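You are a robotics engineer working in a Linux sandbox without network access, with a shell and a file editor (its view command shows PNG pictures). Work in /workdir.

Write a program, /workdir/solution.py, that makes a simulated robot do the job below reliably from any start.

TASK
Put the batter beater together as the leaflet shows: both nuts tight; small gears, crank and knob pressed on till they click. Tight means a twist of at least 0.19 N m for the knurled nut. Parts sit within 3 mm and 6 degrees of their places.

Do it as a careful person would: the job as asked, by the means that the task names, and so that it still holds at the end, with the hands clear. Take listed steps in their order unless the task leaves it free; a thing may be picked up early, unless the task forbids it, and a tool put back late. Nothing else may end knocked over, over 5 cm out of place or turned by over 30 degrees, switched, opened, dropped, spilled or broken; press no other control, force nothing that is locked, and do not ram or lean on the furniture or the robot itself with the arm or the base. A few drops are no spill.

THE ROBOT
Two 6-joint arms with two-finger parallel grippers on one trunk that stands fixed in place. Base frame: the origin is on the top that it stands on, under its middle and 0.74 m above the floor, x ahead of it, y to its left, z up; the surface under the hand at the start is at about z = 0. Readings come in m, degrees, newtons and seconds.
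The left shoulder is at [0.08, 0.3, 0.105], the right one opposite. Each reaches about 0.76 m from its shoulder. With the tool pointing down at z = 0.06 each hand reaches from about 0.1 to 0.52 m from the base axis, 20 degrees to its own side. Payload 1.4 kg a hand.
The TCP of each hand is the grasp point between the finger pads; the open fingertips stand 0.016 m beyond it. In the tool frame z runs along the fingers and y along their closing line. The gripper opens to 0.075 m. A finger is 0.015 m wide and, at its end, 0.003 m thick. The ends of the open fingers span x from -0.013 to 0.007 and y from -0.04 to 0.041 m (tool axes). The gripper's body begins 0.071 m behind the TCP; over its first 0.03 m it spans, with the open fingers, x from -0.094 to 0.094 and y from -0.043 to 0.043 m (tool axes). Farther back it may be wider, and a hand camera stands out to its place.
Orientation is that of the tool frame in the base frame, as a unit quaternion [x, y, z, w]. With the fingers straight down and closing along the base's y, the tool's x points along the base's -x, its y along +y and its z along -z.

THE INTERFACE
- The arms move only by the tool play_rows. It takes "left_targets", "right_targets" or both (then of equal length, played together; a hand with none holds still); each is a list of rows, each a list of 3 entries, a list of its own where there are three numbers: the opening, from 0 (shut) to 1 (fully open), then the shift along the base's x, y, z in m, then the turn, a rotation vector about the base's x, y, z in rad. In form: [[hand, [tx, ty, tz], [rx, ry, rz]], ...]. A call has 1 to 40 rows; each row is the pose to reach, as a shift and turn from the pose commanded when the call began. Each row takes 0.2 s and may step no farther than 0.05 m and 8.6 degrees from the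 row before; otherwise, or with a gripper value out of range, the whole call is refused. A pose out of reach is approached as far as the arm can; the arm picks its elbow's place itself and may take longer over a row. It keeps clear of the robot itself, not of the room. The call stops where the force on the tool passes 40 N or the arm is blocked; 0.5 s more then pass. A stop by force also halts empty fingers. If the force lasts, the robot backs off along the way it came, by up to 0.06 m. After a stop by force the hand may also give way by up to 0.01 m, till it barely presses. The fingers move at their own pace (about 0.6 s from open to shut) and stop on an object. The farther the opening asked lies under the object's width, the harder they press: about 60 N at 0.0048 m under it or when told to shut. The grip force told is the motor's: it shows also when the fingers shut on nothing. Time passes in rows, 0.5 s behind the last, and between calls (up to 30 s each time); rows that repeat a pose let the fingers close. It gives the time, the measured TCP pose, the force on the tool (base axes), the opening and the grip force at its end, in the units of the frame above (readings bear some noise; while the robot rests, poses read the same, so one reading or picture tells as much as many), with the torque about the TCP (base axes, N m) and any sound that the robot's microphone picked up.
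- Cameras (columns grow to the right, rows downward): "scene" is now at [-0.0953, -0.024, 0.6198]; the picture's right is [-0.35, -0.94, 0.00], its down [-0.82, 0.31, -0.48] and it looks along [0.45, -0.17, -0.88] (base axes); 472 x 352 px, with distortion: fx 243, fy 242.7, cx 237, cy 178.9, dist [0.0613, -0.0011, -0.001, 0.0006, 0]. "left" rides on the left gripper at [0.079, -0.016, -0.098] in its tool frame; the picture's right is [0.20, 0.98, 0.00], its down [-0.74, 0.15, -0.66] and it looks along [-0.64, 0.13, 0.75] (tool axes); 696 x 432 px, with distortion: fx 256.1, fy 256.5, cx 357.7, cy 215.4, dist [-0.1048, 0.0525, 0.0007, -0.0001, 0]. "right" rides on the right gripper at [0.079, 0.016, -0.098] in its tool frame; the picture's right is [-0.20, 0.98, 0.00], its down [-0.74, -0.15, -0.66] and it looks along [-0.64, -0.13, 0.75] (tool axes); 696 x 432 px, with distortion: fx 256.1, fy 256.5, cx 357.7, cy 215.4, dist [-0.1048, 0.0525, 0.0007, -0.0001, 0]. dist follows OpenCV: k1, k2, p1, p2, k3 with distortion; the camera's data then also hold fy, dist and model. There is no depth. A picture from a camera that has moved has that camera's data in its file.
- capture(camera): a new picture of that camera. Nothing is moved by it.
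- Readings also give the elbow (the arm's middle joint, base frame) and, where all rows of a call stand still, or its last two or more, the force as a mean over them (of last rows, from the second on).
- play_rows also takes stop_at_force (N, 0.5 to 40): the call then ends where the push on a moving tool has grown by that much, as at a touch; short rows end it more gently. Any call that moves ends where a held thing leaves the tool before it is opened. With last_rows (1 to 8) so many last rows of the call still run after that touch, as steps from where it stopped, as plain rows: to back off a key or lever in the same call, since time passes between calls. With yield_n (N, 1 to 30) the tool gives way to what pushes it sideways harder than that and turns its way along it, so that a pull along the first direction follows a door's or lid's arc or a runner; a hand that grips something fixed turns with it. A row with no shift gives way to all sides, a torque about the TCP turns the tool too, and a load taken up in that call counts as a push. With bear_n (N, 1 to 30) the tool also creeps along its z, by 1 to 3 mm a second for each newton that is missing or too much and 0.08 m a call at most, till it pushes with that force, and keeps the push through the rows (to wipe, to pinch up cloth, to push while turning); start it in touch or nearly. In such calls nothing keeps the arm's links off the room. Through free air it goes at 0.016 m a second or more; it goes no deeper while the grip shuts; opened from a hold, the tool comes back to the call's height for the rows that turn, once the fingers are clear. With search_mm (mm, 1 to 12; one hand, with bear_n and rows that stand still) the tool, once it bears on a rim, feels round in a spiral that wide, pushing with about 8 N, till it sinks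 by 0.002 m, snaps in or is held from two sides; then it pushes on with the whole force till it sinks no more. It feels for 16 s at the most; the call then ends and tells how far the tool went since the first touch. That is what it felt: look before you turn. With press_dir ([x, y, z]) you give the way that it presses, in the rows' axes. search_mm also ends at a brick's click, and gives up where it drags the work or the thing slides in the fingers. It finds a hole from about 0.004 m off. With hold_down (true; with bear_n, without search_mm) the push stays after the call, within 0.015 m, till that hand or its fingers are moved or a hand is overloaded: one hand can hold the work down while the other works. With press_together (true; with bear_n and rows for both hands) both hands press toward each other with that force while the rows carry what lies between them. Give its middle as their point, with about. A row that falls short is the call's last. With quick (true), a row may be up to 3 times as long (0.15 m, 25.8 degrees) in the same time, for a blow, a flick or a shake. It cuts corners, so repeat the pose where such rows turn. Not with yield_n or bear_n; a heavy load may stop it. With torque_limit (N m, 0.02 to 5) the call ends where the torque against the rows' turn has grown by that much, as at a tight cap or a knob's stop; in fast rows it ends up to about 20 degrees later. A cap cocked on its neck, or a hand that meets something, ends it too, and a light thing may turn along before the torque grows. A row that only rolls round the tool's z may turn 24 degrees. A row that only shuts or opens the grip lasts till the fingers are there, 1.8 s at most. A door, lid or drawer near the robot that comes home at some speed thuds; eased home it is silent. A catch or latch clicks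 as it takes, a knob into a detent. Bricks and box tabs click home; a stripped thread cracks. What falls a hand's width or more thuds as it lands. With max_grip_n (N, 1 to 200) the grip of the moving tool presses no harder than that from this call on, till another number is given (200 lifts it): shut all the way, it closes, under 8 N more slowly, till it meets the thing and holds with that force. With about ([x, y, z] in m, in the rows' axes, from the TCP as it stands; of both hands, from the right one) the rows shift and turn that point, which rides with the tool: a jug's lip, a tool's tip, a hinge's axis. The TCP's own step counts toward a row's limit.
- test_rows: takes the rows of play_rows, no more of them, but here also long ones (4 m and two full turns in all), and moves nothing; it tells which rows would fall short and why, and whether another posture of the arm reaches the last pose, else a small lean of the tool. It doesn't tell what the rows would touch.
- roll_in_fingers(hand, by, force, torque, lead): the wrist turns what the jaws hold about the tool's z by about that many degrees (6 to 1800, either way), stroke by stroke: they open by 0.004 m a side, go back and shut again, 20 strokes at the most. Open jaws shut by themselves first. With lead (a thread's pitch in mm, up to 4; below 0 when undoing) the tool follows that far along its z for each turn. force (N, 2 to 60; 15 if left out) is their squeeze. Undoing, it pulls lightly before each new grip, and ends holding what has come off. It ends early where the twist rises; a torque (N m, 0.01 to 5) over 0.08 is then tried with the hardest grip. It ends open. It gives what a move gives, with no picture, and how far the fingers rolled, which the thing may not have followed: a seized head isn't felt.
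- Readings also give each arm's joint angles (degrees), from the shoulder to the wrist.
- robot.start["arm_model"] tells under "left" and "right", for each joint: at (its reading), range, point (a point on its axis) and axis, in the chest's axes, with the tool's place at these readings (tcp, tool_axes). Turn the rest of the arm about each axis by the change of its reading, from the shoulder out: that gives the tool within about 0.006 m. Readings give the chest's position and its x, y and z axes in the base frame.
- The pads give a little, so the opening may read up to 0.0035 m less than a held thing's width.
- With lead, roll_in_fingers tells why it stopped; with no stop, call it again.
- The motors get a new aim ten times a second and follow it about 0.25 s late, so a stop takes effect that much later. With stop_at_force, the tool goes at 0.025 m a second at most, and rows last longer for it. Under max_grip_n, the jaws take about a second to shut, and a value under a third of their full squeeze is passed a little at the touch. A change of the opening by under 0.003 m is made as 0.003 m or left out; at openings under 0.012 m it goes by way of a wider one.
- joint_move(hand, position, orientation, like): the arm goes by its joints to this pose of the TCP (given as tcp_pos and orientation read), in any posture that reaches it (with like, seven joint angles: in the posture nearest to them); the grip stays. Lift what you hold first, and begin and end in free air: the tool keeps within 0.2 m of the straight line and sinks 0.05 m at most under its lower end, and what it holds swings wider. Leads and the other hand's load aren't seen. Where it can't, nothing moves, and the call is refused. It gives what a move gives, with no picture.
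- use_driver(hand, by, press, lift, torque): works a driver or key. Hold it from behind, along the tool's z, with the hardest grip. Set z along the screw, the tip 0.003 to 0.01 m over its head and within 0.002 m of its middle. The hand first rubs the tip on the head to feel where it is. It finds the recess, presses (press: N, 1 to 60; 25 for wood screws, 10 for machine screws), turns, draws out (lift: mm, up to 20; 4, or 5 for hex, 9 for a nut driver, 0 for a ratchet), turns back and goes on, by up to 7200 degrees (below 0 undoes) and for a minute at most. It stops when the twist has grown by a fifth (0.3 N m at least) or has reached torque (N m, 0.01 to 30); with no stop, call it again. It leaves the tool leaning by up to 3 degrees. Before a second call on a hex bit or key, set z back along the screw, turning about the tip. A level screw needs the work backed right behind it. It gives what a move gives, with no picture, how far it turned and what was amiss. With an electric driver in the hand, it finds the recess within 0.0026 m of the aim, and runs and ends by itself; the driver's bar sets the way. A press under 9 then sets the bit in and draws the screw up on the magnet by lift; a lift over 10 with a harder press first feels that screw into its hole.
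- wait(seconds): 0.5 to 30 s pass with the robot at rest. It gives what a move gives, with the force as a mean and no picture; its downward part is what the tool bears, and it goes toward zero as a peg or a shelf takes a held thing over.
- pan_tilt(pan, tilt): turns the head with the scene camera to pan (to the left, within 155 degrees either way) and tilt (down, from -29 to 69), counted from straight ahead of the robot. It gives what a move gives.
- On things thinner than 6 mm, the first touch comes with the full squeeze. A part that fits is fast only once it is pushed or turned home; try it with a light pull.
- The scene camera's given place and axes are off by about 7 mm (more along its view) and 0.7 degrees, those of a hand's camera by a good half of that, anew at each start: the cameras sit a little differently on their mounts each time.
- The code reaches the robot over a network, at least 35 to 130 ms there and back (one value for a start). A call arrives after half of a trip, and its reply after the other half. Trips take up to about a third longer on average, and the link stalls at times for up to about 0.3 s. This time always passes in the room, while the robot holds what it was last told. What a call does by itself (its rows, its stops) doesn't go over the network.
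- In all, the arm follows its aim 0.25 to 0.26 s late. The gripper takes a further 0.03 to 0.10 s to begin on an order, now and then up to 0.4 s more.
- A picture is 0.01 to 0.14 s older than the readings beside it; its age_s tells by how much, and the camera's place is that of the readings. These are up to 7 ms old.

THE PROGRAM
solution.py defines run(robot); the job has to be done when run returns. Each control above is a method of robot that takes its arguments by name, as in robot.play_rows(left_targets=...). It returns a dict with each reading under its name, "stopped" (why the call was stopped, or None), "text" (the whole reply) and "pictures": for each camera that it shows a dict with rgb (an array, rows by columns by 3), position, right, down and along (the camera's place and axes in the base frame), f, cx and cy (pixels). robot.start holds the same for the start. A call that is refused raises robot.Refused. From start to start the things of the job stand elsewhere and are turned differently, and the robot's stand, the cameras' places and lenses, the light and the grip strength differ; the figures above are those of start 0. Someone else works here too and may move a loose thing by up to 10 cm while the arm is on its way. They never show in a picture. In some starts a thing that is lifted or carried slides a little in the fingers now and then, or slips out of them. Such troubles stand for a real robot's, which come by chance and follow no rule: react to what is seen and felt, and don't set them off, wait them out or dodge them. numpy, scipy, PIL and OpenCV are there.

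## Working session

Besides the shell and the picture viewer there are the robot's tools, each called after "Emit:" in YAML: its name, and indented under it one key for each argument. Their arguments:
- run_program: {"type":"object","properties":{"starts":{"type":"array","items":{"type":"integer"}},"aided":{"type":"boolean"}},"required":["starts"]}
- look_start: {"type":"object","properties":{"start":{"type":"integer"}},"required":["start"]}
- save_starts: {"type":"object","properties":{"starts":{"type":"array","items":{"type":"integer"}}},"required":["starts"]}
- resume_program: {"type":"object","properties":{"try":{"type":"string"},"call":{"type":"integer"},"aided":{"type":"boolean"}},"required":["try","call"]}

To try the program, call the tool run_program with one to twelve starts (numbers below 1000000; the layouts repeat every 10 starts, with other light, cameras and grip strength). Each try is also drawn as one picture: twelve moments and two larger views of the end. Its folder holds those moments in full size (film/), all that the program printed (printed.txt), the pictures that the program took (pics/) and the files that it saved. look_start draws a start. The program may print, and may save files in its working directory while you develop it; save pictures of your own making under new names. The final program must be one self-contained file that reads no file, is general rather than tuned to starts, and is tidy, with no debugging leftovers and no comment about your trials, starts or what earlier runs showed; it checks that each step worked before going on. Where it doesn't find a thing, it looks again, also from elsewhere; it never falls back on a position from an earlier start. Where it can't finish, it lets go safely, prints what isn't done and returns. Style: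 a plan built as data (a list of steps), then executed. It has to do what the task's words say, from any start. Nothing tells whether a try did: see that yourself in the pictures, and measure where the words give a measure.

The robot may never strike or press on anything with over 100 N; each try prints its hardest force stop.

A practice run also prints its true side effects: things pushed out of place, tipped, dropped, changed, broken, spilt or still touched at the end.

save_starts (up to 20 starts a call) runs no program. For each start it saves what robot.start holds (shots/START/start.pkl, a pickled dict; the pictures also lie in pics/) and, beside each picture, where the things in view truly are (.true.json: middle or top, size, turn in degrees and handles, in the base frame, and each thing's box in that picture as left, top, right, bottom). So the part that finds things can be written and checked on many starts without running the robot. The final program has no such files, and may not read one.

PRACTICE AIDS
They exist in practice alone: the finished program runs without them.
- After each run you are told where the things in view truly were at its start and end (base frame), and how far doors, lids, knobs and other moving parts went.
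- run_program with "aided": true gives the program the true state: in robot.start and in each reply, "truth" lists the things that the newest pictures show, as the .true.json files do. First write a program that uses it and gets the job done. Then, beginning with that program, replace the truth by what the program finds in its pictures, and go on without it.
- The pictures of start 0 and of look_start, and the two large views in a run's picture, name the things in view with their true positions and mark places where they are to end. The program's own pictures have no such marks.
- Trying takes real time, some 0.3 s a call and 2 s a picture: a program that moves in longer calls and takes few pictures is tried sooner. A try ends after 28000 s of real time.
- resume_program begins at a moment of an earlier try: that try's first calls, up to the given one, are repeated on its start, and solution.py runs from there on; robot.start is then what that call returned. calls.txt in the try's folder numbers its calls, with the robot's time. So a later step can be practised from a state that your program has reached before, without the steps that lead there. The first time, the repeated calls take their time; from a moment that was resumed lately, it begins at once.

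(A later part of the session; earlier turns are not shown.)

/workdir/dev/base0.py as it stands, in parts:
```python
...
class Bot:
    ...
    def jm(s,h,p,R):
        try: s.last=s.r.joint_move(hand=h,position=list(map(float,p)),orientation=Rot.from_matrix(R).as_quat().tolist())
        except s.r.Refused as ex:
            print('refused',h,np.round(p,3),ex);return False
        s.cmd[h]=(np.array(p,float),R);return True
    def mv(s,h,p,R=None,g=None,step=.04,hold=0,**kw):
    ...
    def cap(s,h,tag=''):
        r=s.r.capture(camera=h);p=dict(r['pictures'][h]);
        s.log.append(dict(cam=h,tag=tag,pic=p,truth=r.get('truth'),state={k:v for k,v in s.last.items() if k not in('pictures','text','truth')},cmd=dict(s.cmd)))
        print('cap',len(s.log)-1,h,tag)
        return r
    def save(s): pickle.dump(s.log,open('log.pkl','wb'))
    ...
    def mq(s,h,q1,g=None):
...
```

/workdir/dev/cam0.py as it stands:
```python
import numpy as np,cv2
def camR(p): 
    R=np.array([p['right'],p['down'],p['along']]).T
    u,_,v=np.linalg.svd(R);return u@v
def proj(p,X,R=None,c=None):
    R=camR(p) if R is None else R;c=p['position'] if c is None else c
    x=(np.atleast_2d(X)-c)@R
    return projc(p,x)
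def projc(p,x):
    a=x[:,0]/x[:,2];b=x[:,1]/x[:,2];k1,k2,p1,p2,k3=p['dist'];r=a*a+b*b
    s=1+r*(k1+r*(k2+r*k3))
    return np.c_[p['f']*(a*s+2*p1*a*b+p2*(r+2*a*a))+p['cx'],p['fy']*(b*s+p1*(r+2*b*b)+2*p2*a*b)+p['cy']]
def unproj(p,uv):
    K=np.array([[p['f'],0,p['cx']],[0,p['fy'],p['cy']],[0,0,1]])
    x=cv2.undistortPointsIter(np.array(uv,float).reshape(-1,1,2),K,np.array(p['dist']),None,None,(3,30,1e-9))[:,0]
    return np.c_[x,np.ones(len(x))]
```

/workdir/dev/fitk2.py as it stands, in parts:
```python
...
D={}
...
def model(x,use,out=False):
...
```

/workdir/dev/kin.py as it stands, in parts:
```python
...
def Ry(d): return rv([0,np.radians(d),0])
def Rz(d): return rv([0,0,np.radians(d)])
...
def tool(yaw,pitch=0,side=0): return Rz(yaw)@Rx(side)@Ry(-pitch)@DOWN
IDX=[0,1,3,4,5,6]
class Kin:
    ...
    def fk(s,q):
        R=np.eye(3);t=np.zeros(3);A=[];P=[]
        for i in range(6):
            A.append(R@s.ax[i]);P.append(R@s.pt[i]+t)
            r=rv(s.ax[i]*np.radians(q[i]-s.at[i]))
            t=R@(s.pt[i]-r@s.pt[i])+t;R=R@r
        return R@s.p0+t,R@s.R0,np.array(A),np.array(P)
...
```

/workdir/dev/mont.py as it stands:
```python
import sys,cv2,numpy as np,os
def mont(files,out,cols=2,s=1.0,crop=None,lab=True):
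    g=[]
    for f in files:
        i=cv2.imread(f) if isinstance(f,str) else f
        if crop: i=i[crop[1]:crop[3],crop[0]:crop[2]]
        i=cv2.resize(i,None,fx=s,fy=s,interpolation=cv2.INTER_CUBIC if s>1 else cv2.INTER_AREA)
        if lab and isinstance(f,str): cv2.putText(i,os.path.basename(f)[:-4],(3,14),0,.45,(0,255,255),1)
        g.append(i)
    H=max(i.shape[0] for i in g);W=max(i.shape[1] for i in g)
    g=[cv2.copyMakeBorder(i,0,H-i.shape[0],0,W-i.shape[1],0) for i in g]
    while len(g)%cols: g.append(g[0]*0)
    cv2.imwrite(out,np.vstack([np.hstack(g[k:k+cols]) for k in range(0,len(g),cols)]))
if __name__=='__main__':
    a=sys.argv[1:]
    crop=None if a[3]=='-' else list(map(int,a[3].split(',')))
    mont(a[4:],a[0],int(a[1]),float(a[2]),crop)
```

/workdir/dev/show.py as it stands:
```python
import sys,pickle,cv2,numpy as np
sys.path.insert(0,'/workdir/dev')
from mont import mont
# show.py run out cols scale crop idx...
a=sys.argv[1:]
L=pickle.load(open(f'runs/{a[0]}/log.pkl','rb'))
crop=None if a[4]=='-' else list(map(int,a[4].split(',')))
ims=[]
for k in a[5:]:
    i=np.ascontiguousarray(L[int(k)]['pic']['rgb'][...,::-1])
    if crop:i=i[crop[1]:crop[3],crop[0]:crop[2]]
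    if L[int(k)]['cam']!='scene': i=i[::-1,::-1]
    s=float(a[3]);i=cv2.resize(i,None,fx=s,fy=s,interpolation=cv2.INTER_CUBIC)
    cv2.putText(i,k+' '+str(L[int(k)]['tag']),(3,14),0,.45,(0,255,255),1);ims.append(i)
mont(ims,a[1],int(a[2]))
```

```bash
cd /workdir; cat >> dev/ba.py <<'EOF'
pickle.dump(S-np.diag(pw),open(f'v/S_{run}.pkl','wb'))
EOF
cat > dev/fitk3.py <<'EOF'
import sys;exec(open('/workdir/dev/fitk2.py').read().split('def model')[0])
H=pickle.load(open(f'v/S_{run}.pkl','rb'))*(.5/.45)**2
Cov=np.linalg.inv(H+np.diag(np.tile([1/.01**2]*3+[1/.06**2]*3,len(L))))
I=np.r_[D['left'][0],D['right'][0]];ix=(I[:,None]*6+np.arange(6)).ravel();Cov=Cov[np.ix_(ix,ix)]
import scipy.linalg as sl
# linear model about a first fit
exec('def model'+open('/workdir/dev/fitk2.py').read().split('def model')[1].split('for use in')[0])
s=least_squares(model,np.zeros(91),args=([0]*5,),max_nfev=4);x0=s.x
U=np.tile([1e-3]*3+[np.pi/180]*3,len(I))
f=lambda x:np.concatenate(model(x,[1]*5,True)).ravel()*U
r0=f(x0);J=np.array([(f(x0+1e-3*e)-r0)/1e-3 for e in np.eye(91)]).T
r0=r0-J@x0
def score(prior,jn,extra=None,show=False):
    Cn=Cov.copy();k=0
    for h in K:
        for p,Rt,A,P in D[h][2]:
            c=p+Rt@D[h][3];Jq=np.vstack([np.cross(A,c-P).T,A.T])*np.radians(jn)
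            Cn[k:k+6,k:k+6]+=Jq@Jq.T;k+=6
    pr=np.r_[[10,10,10,3,3,3,2],prior,prior];JJ=J
    if extra is not None: JJ=np.c_[J,extra[0]];pr=np.r_[pr,extra[1]]
    Ct=Cn+(JJ*pr**2)@JJ.T;Lc=np.linalg.cholesky(Ct);z=sl.solve_triangular(Lc,r0,lower=True)
    if show:
        x=-pr**2*(JJ.T@np.linalg.solve(Ct,r0));print(x[7:49].reshape(7,6));print(x[49:91].reshape(7,6));print(x[91:])
    return round(.5*z@z+np.log(np.diag(Lc)).sum(),1),round(z@z/len(z),2)
def P(comp=0,play=0,dr=0,gain=0,base=0): return np.r_[[1.5]*6,[2.5]*3,[.5]*3,[comp]*6,[play]*6,[dr]*6,[gain]*6,[base*3]*3,[base]*3]
if __name__=='__main__':
  for nm,pr in dict(none=P(),comp=P(comp=.5),play=P(play=.2),dr=P(dr=.1),gain=P(gain=.3),base=P(base=.3),cp=P(.5,.2),cg=P(.5,0,0,.3),all=P(.5,.2,.1,.3,.3)).items():
    print(nm,[score(pr,np.ones(6)*jn) for jn in(0,.03,.06,.1,.2)])
  score(P(.5,.2,.1,.3,.3),np.ones(6)*.06,show=True)
EOF
export OMP_NUM_THREADS=1; for s in 0 3; do (python3 dev/ba.py 004_start$s >/dev/null; python3 dev/fitk3.py 004_start$s | sed 's/np.float64//g' > v/o$s ) & done; wait; cat v/o0 v/o3
```

```text
none [((80232.2), (268.79)), ((-2389.5), (7.19)), ((-3531.7), (2.81)), ((-3744.8), (1.46)), ((-3677.1), (0.64))]
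comp [((60793.9), (207.52)), ((-3103.5), (4.85)), ((-3801.6), (1.88)), ((-3862.4), (1.03)), ((-3705.8), (0.5))]
play [((77072.5), (258.8)), ((-2604.0), (6.48)), ((-3616.1), (2.51)), ((-3781.9), (1.32)), ((-3686.8), (0.59))]
dr [((58092.8), (198.99)), ((-2818.9), (5.73)), ((-3656.5), (2.33)), ((-3788.4), (1.26)), ((-3682.0), (0.58))]
gain [((60668.9), (207.11)), ((-3098.5), (4.85)), ((-3789.7), (1.9)), ((-3854.5), (1.04)), ((-3702.3), (0.5))]
base [((70791.2), (239.06)), ((-2753.4), (6.01)), ((-3687.5), (2.29)), ((-3818.1), (1.21)), ((-3699.0), (0.55))]
cp [((56674.3), (194.52)), ((-3131.3), (4.74)), ((-3805.7), (1.85)), ((-3862.2), (1.01)), ((-3704.2), (0.49))]
cg [((58018.1), (198.66)), ((-3178.3), (4.53)), ((-3816.2), (1.77)), ((-3861.7), (0.98)), ((-3699.5), (0.48))]
all [((32812.1), (119.13)), ((-3635.3), (2.94)), ((-3933.8), (1.27)), ((-3896.2), (0.77)), ((-3699.1), (0.41))]
[[-0.2   0.36 -0.04  1.2  -0.38  2.09]
 [-1.25 -1.92 -4.28 -0.45 -0.29 -0.06]
 [-0.    0.01  0.09  0.13  0.3  -0.16]
 [-0.    0.01 -0.    0.03  0.11  0.12]
 [ 0.09  0.02  0.02  0.03  0.04  0.05]
 [-0.    0.29  0.04 -0.12 -0.03  0.03]
 [ 0.03 -0.53  0.02  0.13 -0.18  0.01]]
[[ 0.76 -0.13 -0.23  0.82  2.14 -1.96]
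 [ 3.54  5.93  1.2   0.02 -0.29 -0.69]
 [-0.    0.04  0.12  0.31  0.74  0.07]
 [-0.   -0.   -0.    0.01  0.06 -0.01]
 [ 0.08  0.04  0.01  0.02  0.06  0.03]
 [ 0.01  0.08 -0.06 -0.06  0.07 -0.03]
 [ 0.01  0.51  0.01 -0.03  0.13  0.03]]
[]
none [((128187.4), (452.59)), ((-1829.1), (8.51)), ((-3206.8), (3.02)), ((-3453.1), (1.5)), ((-3402.3), (0.62))]
comp [((104310.6), (371.22)), ((-2455.5), (6.28)), ((-3382.0), (2.34)), ((-3512.2), (1.23)), ((-3409.7), (0.54))]
play [((126156.3), (445.62)), ((-1891.5), (8.26)), ((-3228.8), (2.91)), ((-3462.7), (1.44)), ((-3405.7), (0.59))]
dr [((85699.7), (307.88)), ((-2472.9), (6.2)), ((-3384.0), (2.32)), ((-3514.0), (1.22)), ((-3410.4), (0.55))]
gain [((103382.2), (368.04)), ((-2509.5), (6.07)), ((-3388.1), (2.3)), ((-3510.2), (1.22)), ((-3407.2), (0.55))]
base [((103318.5), (367.95)), ((-2053.0), (7.71)), ((-3256.5), (2.82)), ((-3466.1), (1.43)), ((-3402.5), (0.6))]
cp [((101803.4), (362.65)), ((-2490.3), (6.13)), ((-3389.2), (2.29)), ((-3514.4), (1.2)), ((-3410.1), (0.53))]
cg [((94220.5), (336.76)), ((-2606.8), (5.68)), ((-3420.7), (2.14)), ((-3520.3), (1.14)), ((-3404.8), (0.52))]
all [((48954.6), (182.51)), ((-3192.2), (3.52)), ((-3572.8), (1.49)), ((-3571.8), (0.86)), ((-3412.4), (0.42))]
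[[ 1.13  0.55 -0.64 -0.59 -1.41  0.48]
 [ 1.37 -0.91 -2.09 -0.03 -0.12  0.01]
 [-0.   -0.02  0.15  0.03  0.24  0.02]
 [-0.    0.01 -0.01  0.    0.14  0.07]
 [ 0.12 -0.01  0.    0.02  0.06  0.01]
 [-0.05  0.54  0.01 -0.1   0.04  0.02]
 [-0.28  1.17  0.44 -0.11 -0.16 -0.05]]
[[-1.56  0.48 -0.69  3.25 -0.24 -0.56]
 [-3.64 -0.45  1.37 -0.51  0.39 -0.07]
 [-0.    0.01  0.19  0.49  0.59  0.01]
 [-0.    0.01 -0.01  0.06  0.04  0.07]
 [ 0.11  0.05 -0.   -0.04  0.05  0.05]
 [ 0.1   0.34 -0.13  0.19  0.01  0.01]
 [ 0.33 -1.11 -0.39 -0.14 -0.19 -0.06]]
[]
```

```bash
cd /workdir; sed -i "/print('cap',len/d" dev/base0.py; cat >> dev/base0.py <<'EOF'
    def seq(s,h,Q,g=None,**kw):
        p0,R0=s.cmd[h];K=s.K[h]
        if g is not None:s.g[h]=g
        P=[K.fk(q)[:2] for q in Q]
        rows=[[s.g[h],(p-p0).tolist(),Rot.from_matrix(R@R0.T).as_rotvec().tolist()] for p,R in P]
        s.last=s.r.play_rows(**{h+'_targets':rows},**kw);s.cmd[h]=P[-1]
        if s.last['stopped']:print('STOP',s.last['stopped'])
        return s.last
EOF
cat > dev/ex4.py <<'EOF'
def run(robot):
    b=Bot(robot);rng=np.random.default_rng(1);h='left';K=b.K[h];rec=[]
    def note(tag,qc): rec.append((tag,qc.copy(),{k:v for k,v in b.last.items() if k not in('pictures','truth')}))
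    b.mv(h,b.cmd[h][0]+[0,0,.05],Ry(-20)@b.cmd[h][1])
    for P,R in(([.36,.33,.16],tool(5,20)),([.5,.4,.16],tool(10,35)@Rz(50))):
        b.jm(h,P,R);q0=b.q(h)
        for a in list(np.arange(0,2.6,.2))+list(np.arange(2.2,-1.1,-.2)):
            b.seq(h,[q0+a]);note('stair',q0+a)
        b.last=robot.wait(seconds=3);note('wait',q0+a)
        for k in range(8):
            q=q0+rng.uniform(-3,3,6)*.6;b.mq(h,q0+rng.uniform(-3,3,6))
            if k<4: A=[1.6,-1.4,1.25,-1.1,.95,-.8,.65,-.5,.35,-.2,0]
            else: A=np.r_[np.repeat([1.2,-1.05,.9,-.75,.6,-.45,.3,-.15],2),0]
            b.seq(h,[(b.q(h)+q)/2,q]+[q+a for a in A]);note('dither%d'%(k//4),q)
    b.mv(h,[.36,.33,.1],tool(5,20),g=0);b.mv(h,[.36,.33,.03])
    for z in np.r_[np.arange(.026,-.035,-.005),np.arange(-.025,.03,.01)]:
        b.mv(h,[.36,.33,z]);note('push',b.q(h))
    b.mv(h,[.36,.33,.1])
    for g in(1,.75,.5,.25,0):
        b.mv(h,[.36,.33,.1],g=g,hold=4);b.cap(h,'finger');note('grip',b.q(h))
    h='right';b.mv(h,b.cmd[h][0]+[0,0,.05],Ry(-20)@b.cmd[h][1]);b.jm(h,[.1,-.55,.14],tool(-80,0))
    for g in(1,.75,.5,.25,0):
        b.mv(h,b.cmd[h][0],g=g,hold=4);b.cap(h,'finger')
    pickle.dump(rec,open('rec.pkl','wb'));b.save()
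EOF
cat dev/kin.py dev/base0.py dev/ex4.py > solution.py
```

```text
(no output)
```

Emit:
run_program:
  starts: [0]

```text
start 0: the program crashed; ended at 30 s after 35 calls; force stops 0; side effects: none; picture: runs/005_start0/film.png
truly, at the start (base frame, m): beater stand middle [0.264, -0.14, 0.082], turned -18.0 degrees; beating pot middle [0.246, 0.104, 0.043], turned -92.0 degrees; gear bridge middle [0.432, 0.105, 0.029], turned -90.0 degrees; drive gear middle [0.395, -0.526, 0.023], turned -6.0 degrees; gear cover middle [0.508, 0.105, 0.021], turned -90.0 degrees; wire beater middle [0.314, -0.292, 0.065], turned 141.0 degrees; spacer sleeve middle [0.175, -0.394, 0.011], turned -179.0 degrees; wire beater middle [0.491, -0.085, 0.057], turned 42.0 degrees; spacer sleeve middle [0.242, -0.447, 0.019], turned 54.0 degrees; crank arm middle [0.282, -0.569, 0.009], turned 34.0 degrees; crank knob middle [0.503, -0.505, 0.012], turned -98.0 degrees; small gear middle [0.36, 0.044, 0.009], turned 173.0 degrees; knurled nut middle [0.417, -0.375, 0.014], turned -174.0 degrees; small gear middle [0.189, -0.276, 0.009], turned 15.0 degrees; knurled nut middle [0.545, -0.412, 0.006], turned -141.0 degrees; short divider middle [0.288, -0.652, 0.051], turned 0.0 degrees
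truly, at the end (base frame, m): beater stand middle [0.264, -0.14, 0.082], turned -18.0 degrees; beating pot middle [0.246, 0.104, 0.043], turned -92.0 degrees; gear bridge middle [0.432, 0.105, 0.029], turned -90.0 degrees; drive gear middle [0.395, -0.526, 0.023], turned -6.0 degrees; gear cover middle [0.508, 0.105, 0.021], turned -90.0 degrees; wire beater middle [0.314, -0.292, 0.065], turned 141.0 degrees; spacer sleeve middle [0.175, -0.394, 0.011], turned -179.0 degrees; wire beater middle [0.491, -0.085, 0.057], turned 42.0 degrees; spacer sleeve middle [0.242, -0.447, 0.019], turned 54.0 degrees; crank arm middle [0.282, -0.569, 0.009], turned 34.0 degrees; crank knob middle [0.503, -0.505, 0.012], turned -98.0 degrees; small gear middle [0.36, 0.044, 0.009], turned 173.0 degrees; knurled nut middle [0.417, -0.375, 0.014], turned -174.0 degrees; small gear middle [0.189, -0.276, 0.009], turned 15.0 degrees; knurled nut middle [0.545, -0.412, 0.006], turned -141.0 degrees; short divider middle [0.288, -0.652, 0.051], turned 0.0 degrees
Traceback (most recent call last):
  File "solution.py", line 104, in run
    b.seq(h,[(b.q(h)+q)/2,q]+[q+a for a in A]);note('dither%d'%(k//4),q)
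    ~~~~~^^^^^^^^^^^^^^^^^^^^^^^^^^^^^^^^^^^^^
  File "solution.py", line 88, in seq
    s.last=s.r.play_rows(**{h+'_targets':rows},**kw);s.cmd[h]=P[-1]
           ~~~~~~~~~~~~~^^^^^^^^^^^^^^^^^^^^^^^^^^^^
Refused: row 4 steps farther than a row can; nothing moved
```

```bash
cd /workdir; cat > dev/an4.py <<'EOF'
import sys,pickle;sys.path.insert(0,'/workdir/dev')
from kin import *
np.set_printoptions(precision=2,suppress=True,linewidth=190,floatmode='fixed')
rec=pickle.load(open('runs/005_start0/rec.pkl','rb'));K=Kin(pickle.load(open('shots/0/start.pkl','rb'))['arm_model']['left'])
q0=None;X=[];Y=[]
for n,(t,qc,s) in enumerate(rec):
    q=np.array(s['left_joint angles'])[IDX];p,R,A,P=K.fk(q)
    tau=np.cross(A,p-P)@s['left_contact_force']+A@s['left_moment']
    X.append(q-qc);Y.append(tau)
    if t=='stair' and n>31: continue
    if t=='grip':print(s['left_finger_gap'],s['left_grip_force']);continue
    print(t[:7],q-qc,((np.array(s['left_tcp_pos'])-K.fk(qc)[0])*1000).round(1),*( [s['left_contact_force'],tau] if t=='push' else []))
X=np.radians(X);Y=np.array(Y)
for j in range(6):print(j,np.polyfit(X[:,j],Y[:,j],1),np.corrcoef(X[:,j],Y[:,j])[0,1].round(3))
EOF
python3 dev/an4.py
```

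```text
Traceback (most recent call last):
  File "/workdir/dev/an4.py", line 4, in <module>
    rec=pickle.load(open('runs/005_start0/rec.pkl','rb'));K=Kin(pickle.load(open('shots/0/start.pkl','rb'))['arm_model']['left'])
                    ~~~~^^^^^^^^^^^^^^^^^^^^^^^^^^^^^^^^
FileNotFoundError: [Errno 2] No such file or directory: 'runs/005_start0/rec.pkl'
```

```bash
cd /workdir; sed -i 's/A=\[1.6,-1.4,1.25,-1.1,.95,-.8,.65,-.5,.35,-.2,0\]/A=[1.15,-1.05,.95,-.85,.75,-.65,.55,-.45,.35,-.2,0]/; s/\[1.2,-1.05,.9,-.75,.6,-.45,.3,-.15\]/[1.15,-1.0,.85,-.7,.55,-.45,.3,-.15]/' dev/ex4.py; cat dev/kin.py dev/base0.py dev/ex4.py > solution.py; sed -i 's/005_start0/006_start0/' dev/an4.py
```

```text
(no output)
```

Emit:
run_program:
  starts: [0]
  aided: true

```text
start 0: the program ran to its end; ended at 172 s after 141 calls; force stops 2, the hardest at 44 N; side effects: none; picture: runs/006_start0/film.png
truly, at the start (base frame, m): beater stand middle [0.264, -0.14, 0.082], turned -18.0 degrees; beating pot middle [0.246, 0.104, 0.043], turned -92.0 degrees; gear bridge middle [0.432, 0.105, 0.029], turned -90.0 degrees; drive gear middle [0.395, -0.526, 0.023], turned -6.0 degrees; gear cover middle [0.508, 0.105, 0.021], turned -90.0 degrees; wire beater middle [0.314, -0.292, 0.065], turned 141.0 degrees; spacer sleeve middle [0.175, -0.394, 0.011], turned -179.0 degrees; wire beater middle [0.491, -0.085, 0.057], turned 42.0 degrees; spacer sleeve middle [0.242, -0.447, 0.019], turned 54.0 degrees; crank arm middle [0.282, -0.569, 0.009], turned 34.0 degrees; crank knob middle [0.503, -0.505, 0.012], turned -98.0 degrees; small gear middle [0.36, 0.044, 0.009], turned 173.0 degrees; knurled nut middle [0.417, -0.375, 0.014], turned -174.0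 degrees; small gear middle [0.189, -0.276, 0.009], turned 15.0 degrees; knurled nut middle [0.545, -0.412, 0.006], turned -141.0 degrees; short divider middle [0.288, -0.652, 0.051], turned 0.0 degrees
truly, at the end (base frame, m): beater stand middle [0.264, -0.14, 0.082], turned -18.0 degrees; beating pot middle [0.246, 0.104, 0.043], turned -92.0 degrees; gear bridge middle [0.432, 0.105, 0.029], turned -90.0 degrees; drive gear middle [0.395, -0.526, 0.023], turned -6.0 degrees; gear cover middle [0.508, 0.105, 0.021], turned -90.0 degrees; wire beater middle [0.314, -0.292, 0.065], turned 141.0 degrees; spacer sleeve middle [0.175, -0.394, 0.011], turned -179.0 degrees; wire beater middle [0.491, -0.085, 0.057], turned 42.0 degrees; spacer sleeve middle [0.242, -0.447, 0.019], turned 54.0 degrees; crank arm middle [0.282, -0.569, 0.009], turned 34.0 degrees; crank knob middle [0.503, -0.505, 0.012], turned -98.0 degrees; small gear middle [0.36, 0.044, 0.009], turned 173.0 degrees; knurled nut middle [0.417, -0.375, 0.014], turned -174.0 degrees; small gear middle [0.189, -0.276, 0.009], turned 15.0 degrees; knurled nut middle [0.545, -0.412, 0.006], turned -141.0 degrees; short divider middle [0.288, -0.652, 0.051], turned 0.0 degrees
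STOP left [ 0.36   0.33  -0.034] stopped in row 1 (left hand): the force on the tool passed its limit at 40 N (the readings are from after the stop); the commanded pose is now the measured one []
STOP left [ 0.36   0.33  -0.025] stopped in row 2 (left hand): the force on the tool passed its limit at 44 N (the readings are from after the stop); the commanded pose is now the measured one []
```

```bash
cd /workdir; python3 dev/an4.py
```

```text
stair [ 0.25  0.58 -0.54  0.77 -0.04  0.40] [-0.50 -1.90 -0.10]
stair [ 0.15  0.18 -0.34  0.27 -0.14  0.30] [ 0.10 -1.40  0.20]
stair [-0.05 -0.02 -0.44  0.17 -0.34  0.10] [ 1.40 -0.80  2.10]
stair [-0.15 -0.12 -0.54 -0.03 -0.54 -0.10] [ 2.00 -0.70  3.50]
stair [-0.15 -0.32 -0.24 -0.23 -0.44 -0.30] [ 1.60 -0.00  3.00]
stair [-0.25 -0.42 -0.34 -0.43 -0.34 -0.20] [2.90 0.70 4.40]
stair [-0.25 -0.42 -0.44 -0.53 -0.44 -0.40] [3.60 0.40 3.90]
stair [-0.45 -0.32 -0.44 -0.63 -0.64 -0.40] [3.80 0.80 3.80]
stair [-0.15 -0.42 -0.34 -0.73 -0.34 -0.50] [4.10 0.30 3.70]
stair [-0.25 -0.32 -0.34 -0.33 -0.54 -0.40] [2.50 0.20 3.10]
stair [-0.15 -0.52 -0.24 -0.53 -0.34 -0.30] [ 2.90 -0.00  3.50]
stair [-0.15 -0.52 -0.24 -0.53 -0.24 -0.20] [2.90 0.50 3.80]
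stair [-0.05 -0.32 -0.44 -0.43 -0.44 -0.40] [ 3.40 -0.20  3.80]
stair [-0.05 -0.22 -0.24 -0.23 -0.24 -0.30] [1.90 0.20 2.10]
stair [ 0.05 -0.02 -0.04 -0.03 -0.04  0.00] [ 0.50 -0.30  0.20]
stair [0.15 0.18 0.16 0.17 0.06 0.10] [-1.20 -0.40 -1.50]
stair [0.05 0.38 0.26 0.37 0.16 0.30] [-2.50 -0.20 -3.40]
stair [0.25 0.58 0.46 0.37 0.36 0.30] [-2.80 -0.60 -5.10]
stair [0.15 0.58 0.66 0.57 0.56 0.50] [-4.40 -0.10 -6.20]
stair [0.05 0.48 0.66 0.47 0.36 0.30] [-4.40  0.10 -5.80]
stair [0.25 0.68 0.36 0.67 0.56 0.40] [-3.80 -0.20 -5.30]
stair [0.35 0.68 0.46 0.77 0.76 0.40] [-4.40 -0.30 -5.90]
stair [0.35 0.58 0.66 0.67 0.66 0.40] [-4.90 -0.70 -6.40]
stair [0.25 0.68 0.56 0.67 0.46 0.40] [-4.70 -0.70 -6.30]
stair [0.05 0.58 0.46 0.67 0.16 0.20] [-4.10 -0.50 -5.60]
stair [0.25 0.68 0.46 0.67 0.46 0.40] [-3.70 -0.80 -6.00]
stair [0.05 0.78 0.26 0.77 0.26 0.30] [-3.50 -0.00 -5.60]
stair [0.25 0.88 0.36 0.87 0.46 0.30] [-4.10 -0.40 -6.90]
stair [0.35 0.68 0.36 0.57 0.66 0.30] [-2.90 -0.90 -5.90]
stair [0.25 0.78 0.46 0.77 0.56 0.20] [-4.00 -0.50 -7.30]
wait [0.25 0.78 0.46 0.77 0.56 0.20] [-3.80 -0.40 -7.00]
dither0 [ 0.01  0.06  0.14 -0.05 -0.06 -0.12] [-0.50 -0.10 -1.10]
dither0 [ 0.06  0.34 -0.23  0.14  0.08 -0.05] [ 0.70  0.20 -0.50]
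dither0 [-0.01  0.17  0.01  0.07 -0.02  0.11] [-0.20 -0.10 -0.90]
dither0 [ 0.01  0.18  0.21 -0.15  0.15  0.23] [ 0.40  0.10 -1.70]
dither1 [ 0.12  0.33  0.10 -0.16  0.07  0.02] [ 0.40 -0.10 -1.90]
dither1 [-0.04  0.15 -0.06  0.28  0.05 -0.01] [-0.60  0.30 -0.50]
dither1 [-0.17  0.06  0.34 -0.12 -0.17 -0.31] [-0.80  1.00 -1.40]
dither1 [-0.04  0.15  0.29  0.08  0.01  0.16] [-1.30  0.10 -2.00]
wait [0.24 0.52 0.65 0.23 0.69 0.56] [-2.50 -0.70 -8.20]
dither0 [ 0.06  0.15  0.08 -0.19  0.14  0.20] [ 0.60 -0.30 -1.30]
dither0 [ 0.15  0.45 -0.28  0.26  0.06  0.11] [ 0.80 -0.70 -1.70]
dither0 [ 0.13  0.20 -0.07  0.21  0.18  0.03] [-0.50  0.10 -1.30]
dither0 [-0.06  0.04  0.20  0.19  0.04 -0.05] [-1.50  0.10 -1.40]
dither1 [ 0.02  0.40  0.09  0.06 -0.00 -0.08] [-0.10  0.10 -3.40]
dither1 [-0.04  0.11 -0.09 -0.00 -0.01 -0.15] [ 0.40  0.10 -0.20]
dither1 [ 0.01  0.07  0.22 -0.07 -0.02 -0.22] [-0.60 -0.40 -1.60]
dither1 [ 0.04 -0.07  0.50  0.07 -0.07 -0.04] [-1.80 -0.60 -2.20]
push [ 0.05 -0.35 -0.54  0.80  0.56 -0.40] [0.40 1.50 3.70] [0.3, 0.8, 0.8] [-0.21 -0.22 -0.31 -0.09  0.16 -0.07]
push [ 0.05 -0.43 -0.78  1.12  0.56 -0.40] [0.20 1.80 4.90] [0.0, -0.3, 2.2] [ 0.13 -0.56 -0.53 -0.03 -0.04 -0.03]
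push [-0.05 -0.34 -0.50  0.85  0.46 -0.40] [-0.20  1.70  3.50] [-1.5, -0.3, 1.2] [ 0.03 -0.12  0.30  0.41 -0.01  0.01]
push [ 0.15 -0.67 -1.10  1.79  0.56 -0.30] [0.40 0.90 7.60] [-0.7, 0.3, 5.8] [-0.07 -1.44 -1.18  0.06  0.06 -0.06]
push [ 0.15 -1.14 -1.78  2.93  0.56 -0.30] [ 0.50  1.00 12.20] [-4.2, 0.6, 11.2] [-0.28 -2.70 -1.45  0.64  0.16 -0.07]
push [ 0.05 -1.72 -2.35  4.08  0.46 -0.40] [ 0.40  1.70 16.70] [-3.3, 0.8, 15.1] [-0.34 -3.84 -2.78  0.29  0.24 -0.07]
push [ 0.15 -2.44 -2.79  5.03  0.56 -0.30] [ 0.40  0.90 21.50] [-3.3, 0.6, 21.1] [-0.23 -5.44 -4.29  0.13  0.15 -0.09]
push [ 0.05 -3.27 -3.11  5.99  0.46 -0.30] [ 0.30  1.40 26.20] [-4.2, 0.1, 22.6] [-0.18 -5.84 -4.45  0.21  0.17 -0.03]
push [ 0.05 -4.24 -3.21  6.66  0.46 -0.40] [ 0.20  1.70 30.90] [-6.6, -0.7, 25.8] [-0.01 -6.44 -4.40  0.69  0.06 -0.00]
push [ 0.05 -4.73 -3.48  7.52  0.46 -0.30] [-0.60  1.10 33.00] [-8.3, -0.5, 27.6] [-0.09 -6.76 -4.23  1.04  0.11 -0.05]
push [ 0.05 -5.35 -3.84  8.59  0.46 -0.30] [-0.90  1.30 37.40] [-9.2, -1.3, 32.1] [ 0.10 -7.92 -5.06  1.08  0.01 -0.00]
push [ 0.05 -5.99 -4.37  9.77  0.46 -0.40] [-1.00  1.50 42.00] [-11.3, -1.2, 36.1] [ 0.03 -8.83 -5.36  1.43  0.04 -0.03]
push [-0.01  0.02 -0.02 -0.02  0.03  0.05] [-0.00 -0.00  0.00] [-0.8, -0.4, 4.6] [ 0.08 -1.12 -0.86  0.10 -0.02  0.01]
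push [ 0.04 -0.02  0.03 -0.08  0.06  0.04] [ 0.00  0.00 -0.00] [-2.0, -0.6, 2.9] [ 0.13 -0.47  0.09  0.53 -0.05 -0.01]
push [-0.33 -5.21 -1.56  8.49 -0.08 -0.31] [-16.10   0.20  27.70] [-13.0, 0.2, 34.3] [-0.50 -7.64 -3.64  2.66  0.28 -0.02]
push [-0.33 -3.36 -1.26  7.04  0.02 -0.31] [-16.20   0.40  18.70] [-11.2, -0.1, 25.7] [-0.31 -5.66 -2.20  2.38  0.22 -0.05]
push [-0.43 -2.50 -0.38  5.10 -0.08 -0.31] [-15.60   0.50  11.50] [-8.7, -1.1, 20.0] [ 0.07 -4.39 -1.70  1.90  0.01 -0.02]
push [-0.33 -1.54  0.88  2.88 -0.08 -0.31] [-15.60   0.60   2.30] [-8.1, 0.4, 10.4] [-0.34 -1.98  0.33  1.84  0.17 -0.06]
push [-0.33 -0.18  1.22 -1.32 -0.08 -0.31] [-1.60  1.60 -3.90] [-3.1, 0.3, 0.4] [-0.13  0.19  1.01  0.78  0.09 -0.08]
0.0749 0.1
0.056 0.0
0.0381 0.2
0.0189 0.0
0.0 45.8
0 [29.66 -0.01] 0.511
1 [77.33 -0.23] 0.935
2 [62.89 -0.23] 0.871
3 [8.89 0.06] 0.64
4 [-2.90  0.01] -0.201
5 [4.48 0.01] 0.483
```

```bash
cd /workdir
python3 - <<'EOF'
import sys,pickle;sys.path.insert(0,'dev')
from cam0 import *;from kin import *
np.set_printoptions(precision=3,suppress=True,linewidth=170)
for s in (0,3):
  R,C,X,cnt,L=pickle.load(open(f'v/ba_004_start{s}.pkl','rb'));S=pickle.load(open(f'shots/{s}/start.pkl','rb'))
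  for h in('left','right'):
    A=[];y=[];M=[]
    for l in L:
        if l['cam']!=h:continue
        Rc=camR(l['pic']);A.append(np.c_[Rc,np.eye(3)]);y.append(l['pic']['position']-np.array(l['state'][h+'_tcp_pos']))
    A=np.vstack(A);y=np.concatenate(y);x=np.linalg.lstsq(A,y,rcond=None)[0];print(s,h,x*1000,(y-A@x).reshape(-1,3).std(0)*1000)
for s in range(10):
  S=pickle.load(open(f'shots/{s}/start.pkl','rb'))
  o=[]
  for h in('left','right'):
    m=S['arm_model'][h];Rt=np.array(m['tool_axes']).T;p=S['pictures'][h]
    o+=[(p['position']-np.array(m['tcp'])-S['chest position'])@Rt*1000,np.degrees(Rot.from_matrix(Rt.T@camR(p)).as_rotvec())]
  print(s,*o,p['f'],p['cx'],p['cy'],p['dist'][:2],S['pictures']['scene']['f'],S['chest position'])
EOF
python3 dev/show.py 006_start0 v/a.png 3 0.85 - 0 2 4 5 7 9
```

```text
0 left [  -0.017    3.692 -126.603    0.81    -0.475    0.104] [0.171 0.237 0.198]
0 right [  -0.046    3.754 -126.342    0.45    -0.258    0.038] [0.216 0.237 0.192]
3 left [  -0.106    3.779 -126.547    0.144    1.229    0.232] [0.289 0.285 0.299]
3 right [  -0.062    3.714 -126.47     0.158    0.781   -0.017] [0.259 0.346 0.353]
0 [ 77.591 -16.79  -97.877] [-34.336 -27.954  74.755] [ 78.082  15.731 -97.668] [-29.53  -36.215  96.859] 256.1 357.7 215.4 [-0.105  0.052] 243.0 [0.0001, 0.0001, 0.1051]
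1 [ 79.443 -17.172 -98.182] [-34.424 -27.943  74.695] [ 79.197  15.836 -97.803] [-29.569 -36.228  96.838] 256.1 357.7 215.4 [-0.105  0.052] 190.1 [0.0, 0.0002, 0.1051]
2 [ 79.096 -17.091 -98.137] [-34.363 -27.992  74.68 ] [ 78.905  15.878 -97.876] [-29.497 -36.273  96.796] 256.1 357.7 215.4 [-0.105  0.052] 189.0 [0.0, -0.0002, 0.105]
3 [ 78.66  -15.159 -98.198] [-34.426 -27.982  74.738] [ 78.745  17.035 -97.913] [-29.582 -36.265  96.855] 256.1 357.7 215.4 [-0.105  0.052] 219.5 [0.0002, 0.0, 0.1049]
4 [ 79.937 -16.139 -98.211] [-34.255 -27.96   74.622] [ 79.384  16.45  -97.508] [-29.424 -36.269  96.732] 256.1 357.7 215.4 [-0.105  0.052] 223.6 [-0.0, 0.0001, 0.105]
5 [ 79.073 -17.721 -98.26 ] [-34.332 -27.998  74.753] [ 78.732  15.056 -98.045] [-29.465 -36.293  96.873] 256.1 357.7 215.4 [-0.105  0.052] 222.5 [-0.0, 0.0001, 0.1048]
6 [ 78.686 -17.408 -98.112] [-34.377 -27.871  74.703] [ 78.816  15.625 -97.69 ] [-29.49  -36.145  96.831] 256.1 357.7 215.4 [-0.105  0.052] 222.1 [-0.0001, -0.0002, 0.1051]
7 [ 78.128 -17.383 -98.176] [-34.238 -28.047  74.704] [ 78.505  15.752 -97.927] [-29.403 -36.341  96.808] 256.1 357.7 215.4 [-0.105  0.052] 236.8 [-0.0001, -0.0001, 0.1049]
8 [ 77.615 -16.776 -98.277] [-34.254 -27.939  74.743] [ 77.909  16.08  -97.84 ] [-29.416 -36.225  96.853] 256.1 357.7 215.4 [-0.105  0.052] 240.7 [0.0001, 0.0001, 0.1048]
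9 [ 77.83  -15.099 -98.347] [-34.307 -27.93   74.795] [ 78.05   16.951 -97.83 ] [-29.459 -36.224  96.918] 256.1 357.7 215.4 [-0.105  0.052] 204.0 [-0.0, -0.0, 0.1049]
```

View /workdir/v/a.png

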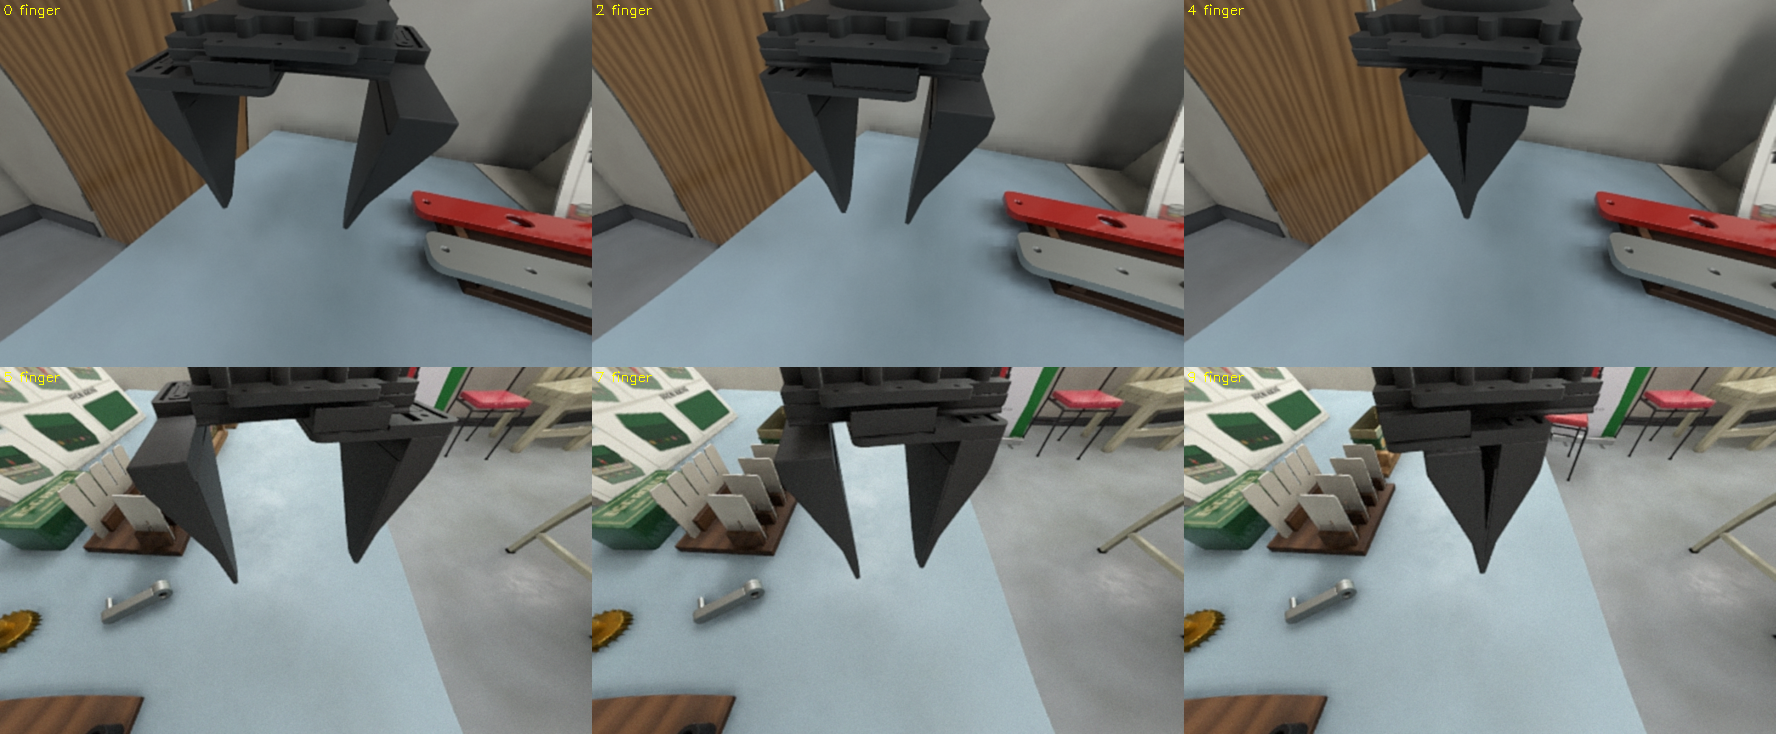

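```bash
cd /workdir; cat > dev/zoom.py <<'EOF'
import cv2,numpy as np
def zoom(rgb,box,s,gam=1.,step=20):
    x0,y0,x1,y1=box
    M=np.array([[s,0,-x0*s],[0,s,-y0*s]],float)
    i=cv2.warpAffine(np.ascontiguousarray(rgb[...,::-1]),M,(int((x1-x0)*s),int((y1-y0)*s)),flags=cv2.INTER_CUBIC)
    if gam!=1:i=(255*(i/255.)**gam).astype(np.uint8)
    if step:
      for x in range(-(-x0//step)*step,x1,step):
        cv2.putText(i,str(x),(int((x-x0)*s)-10,10),0,.35,(0,255,255),1)
        for y in range(-(-y0//step)*step,y1,step): cv2.circle(i,(int((x-x0)*s),int((y-y0)*s)),1,(0,255,255),-1)
      for y in range(-(-y0//step)*step,y1,step): cv2.putText(i,str(y),(0,int((y-y0)*s)+4),0,.35,(0,255,255),1)
    return i
EOF
python3 - <<'EOF'
import sys,pickle;sys.path.insert(0,'dev')
from zoom import *
L=pickle.load(open('runs/006_start0/log.pkl','rb'))
cv2.imwrite('v/a.png',np.vstack([zoom(L[k]['pic']['rgb'],(140,160,560,400),3.4,.55) for k in (5,7)]))
EOF
```

```text
(no output)
```

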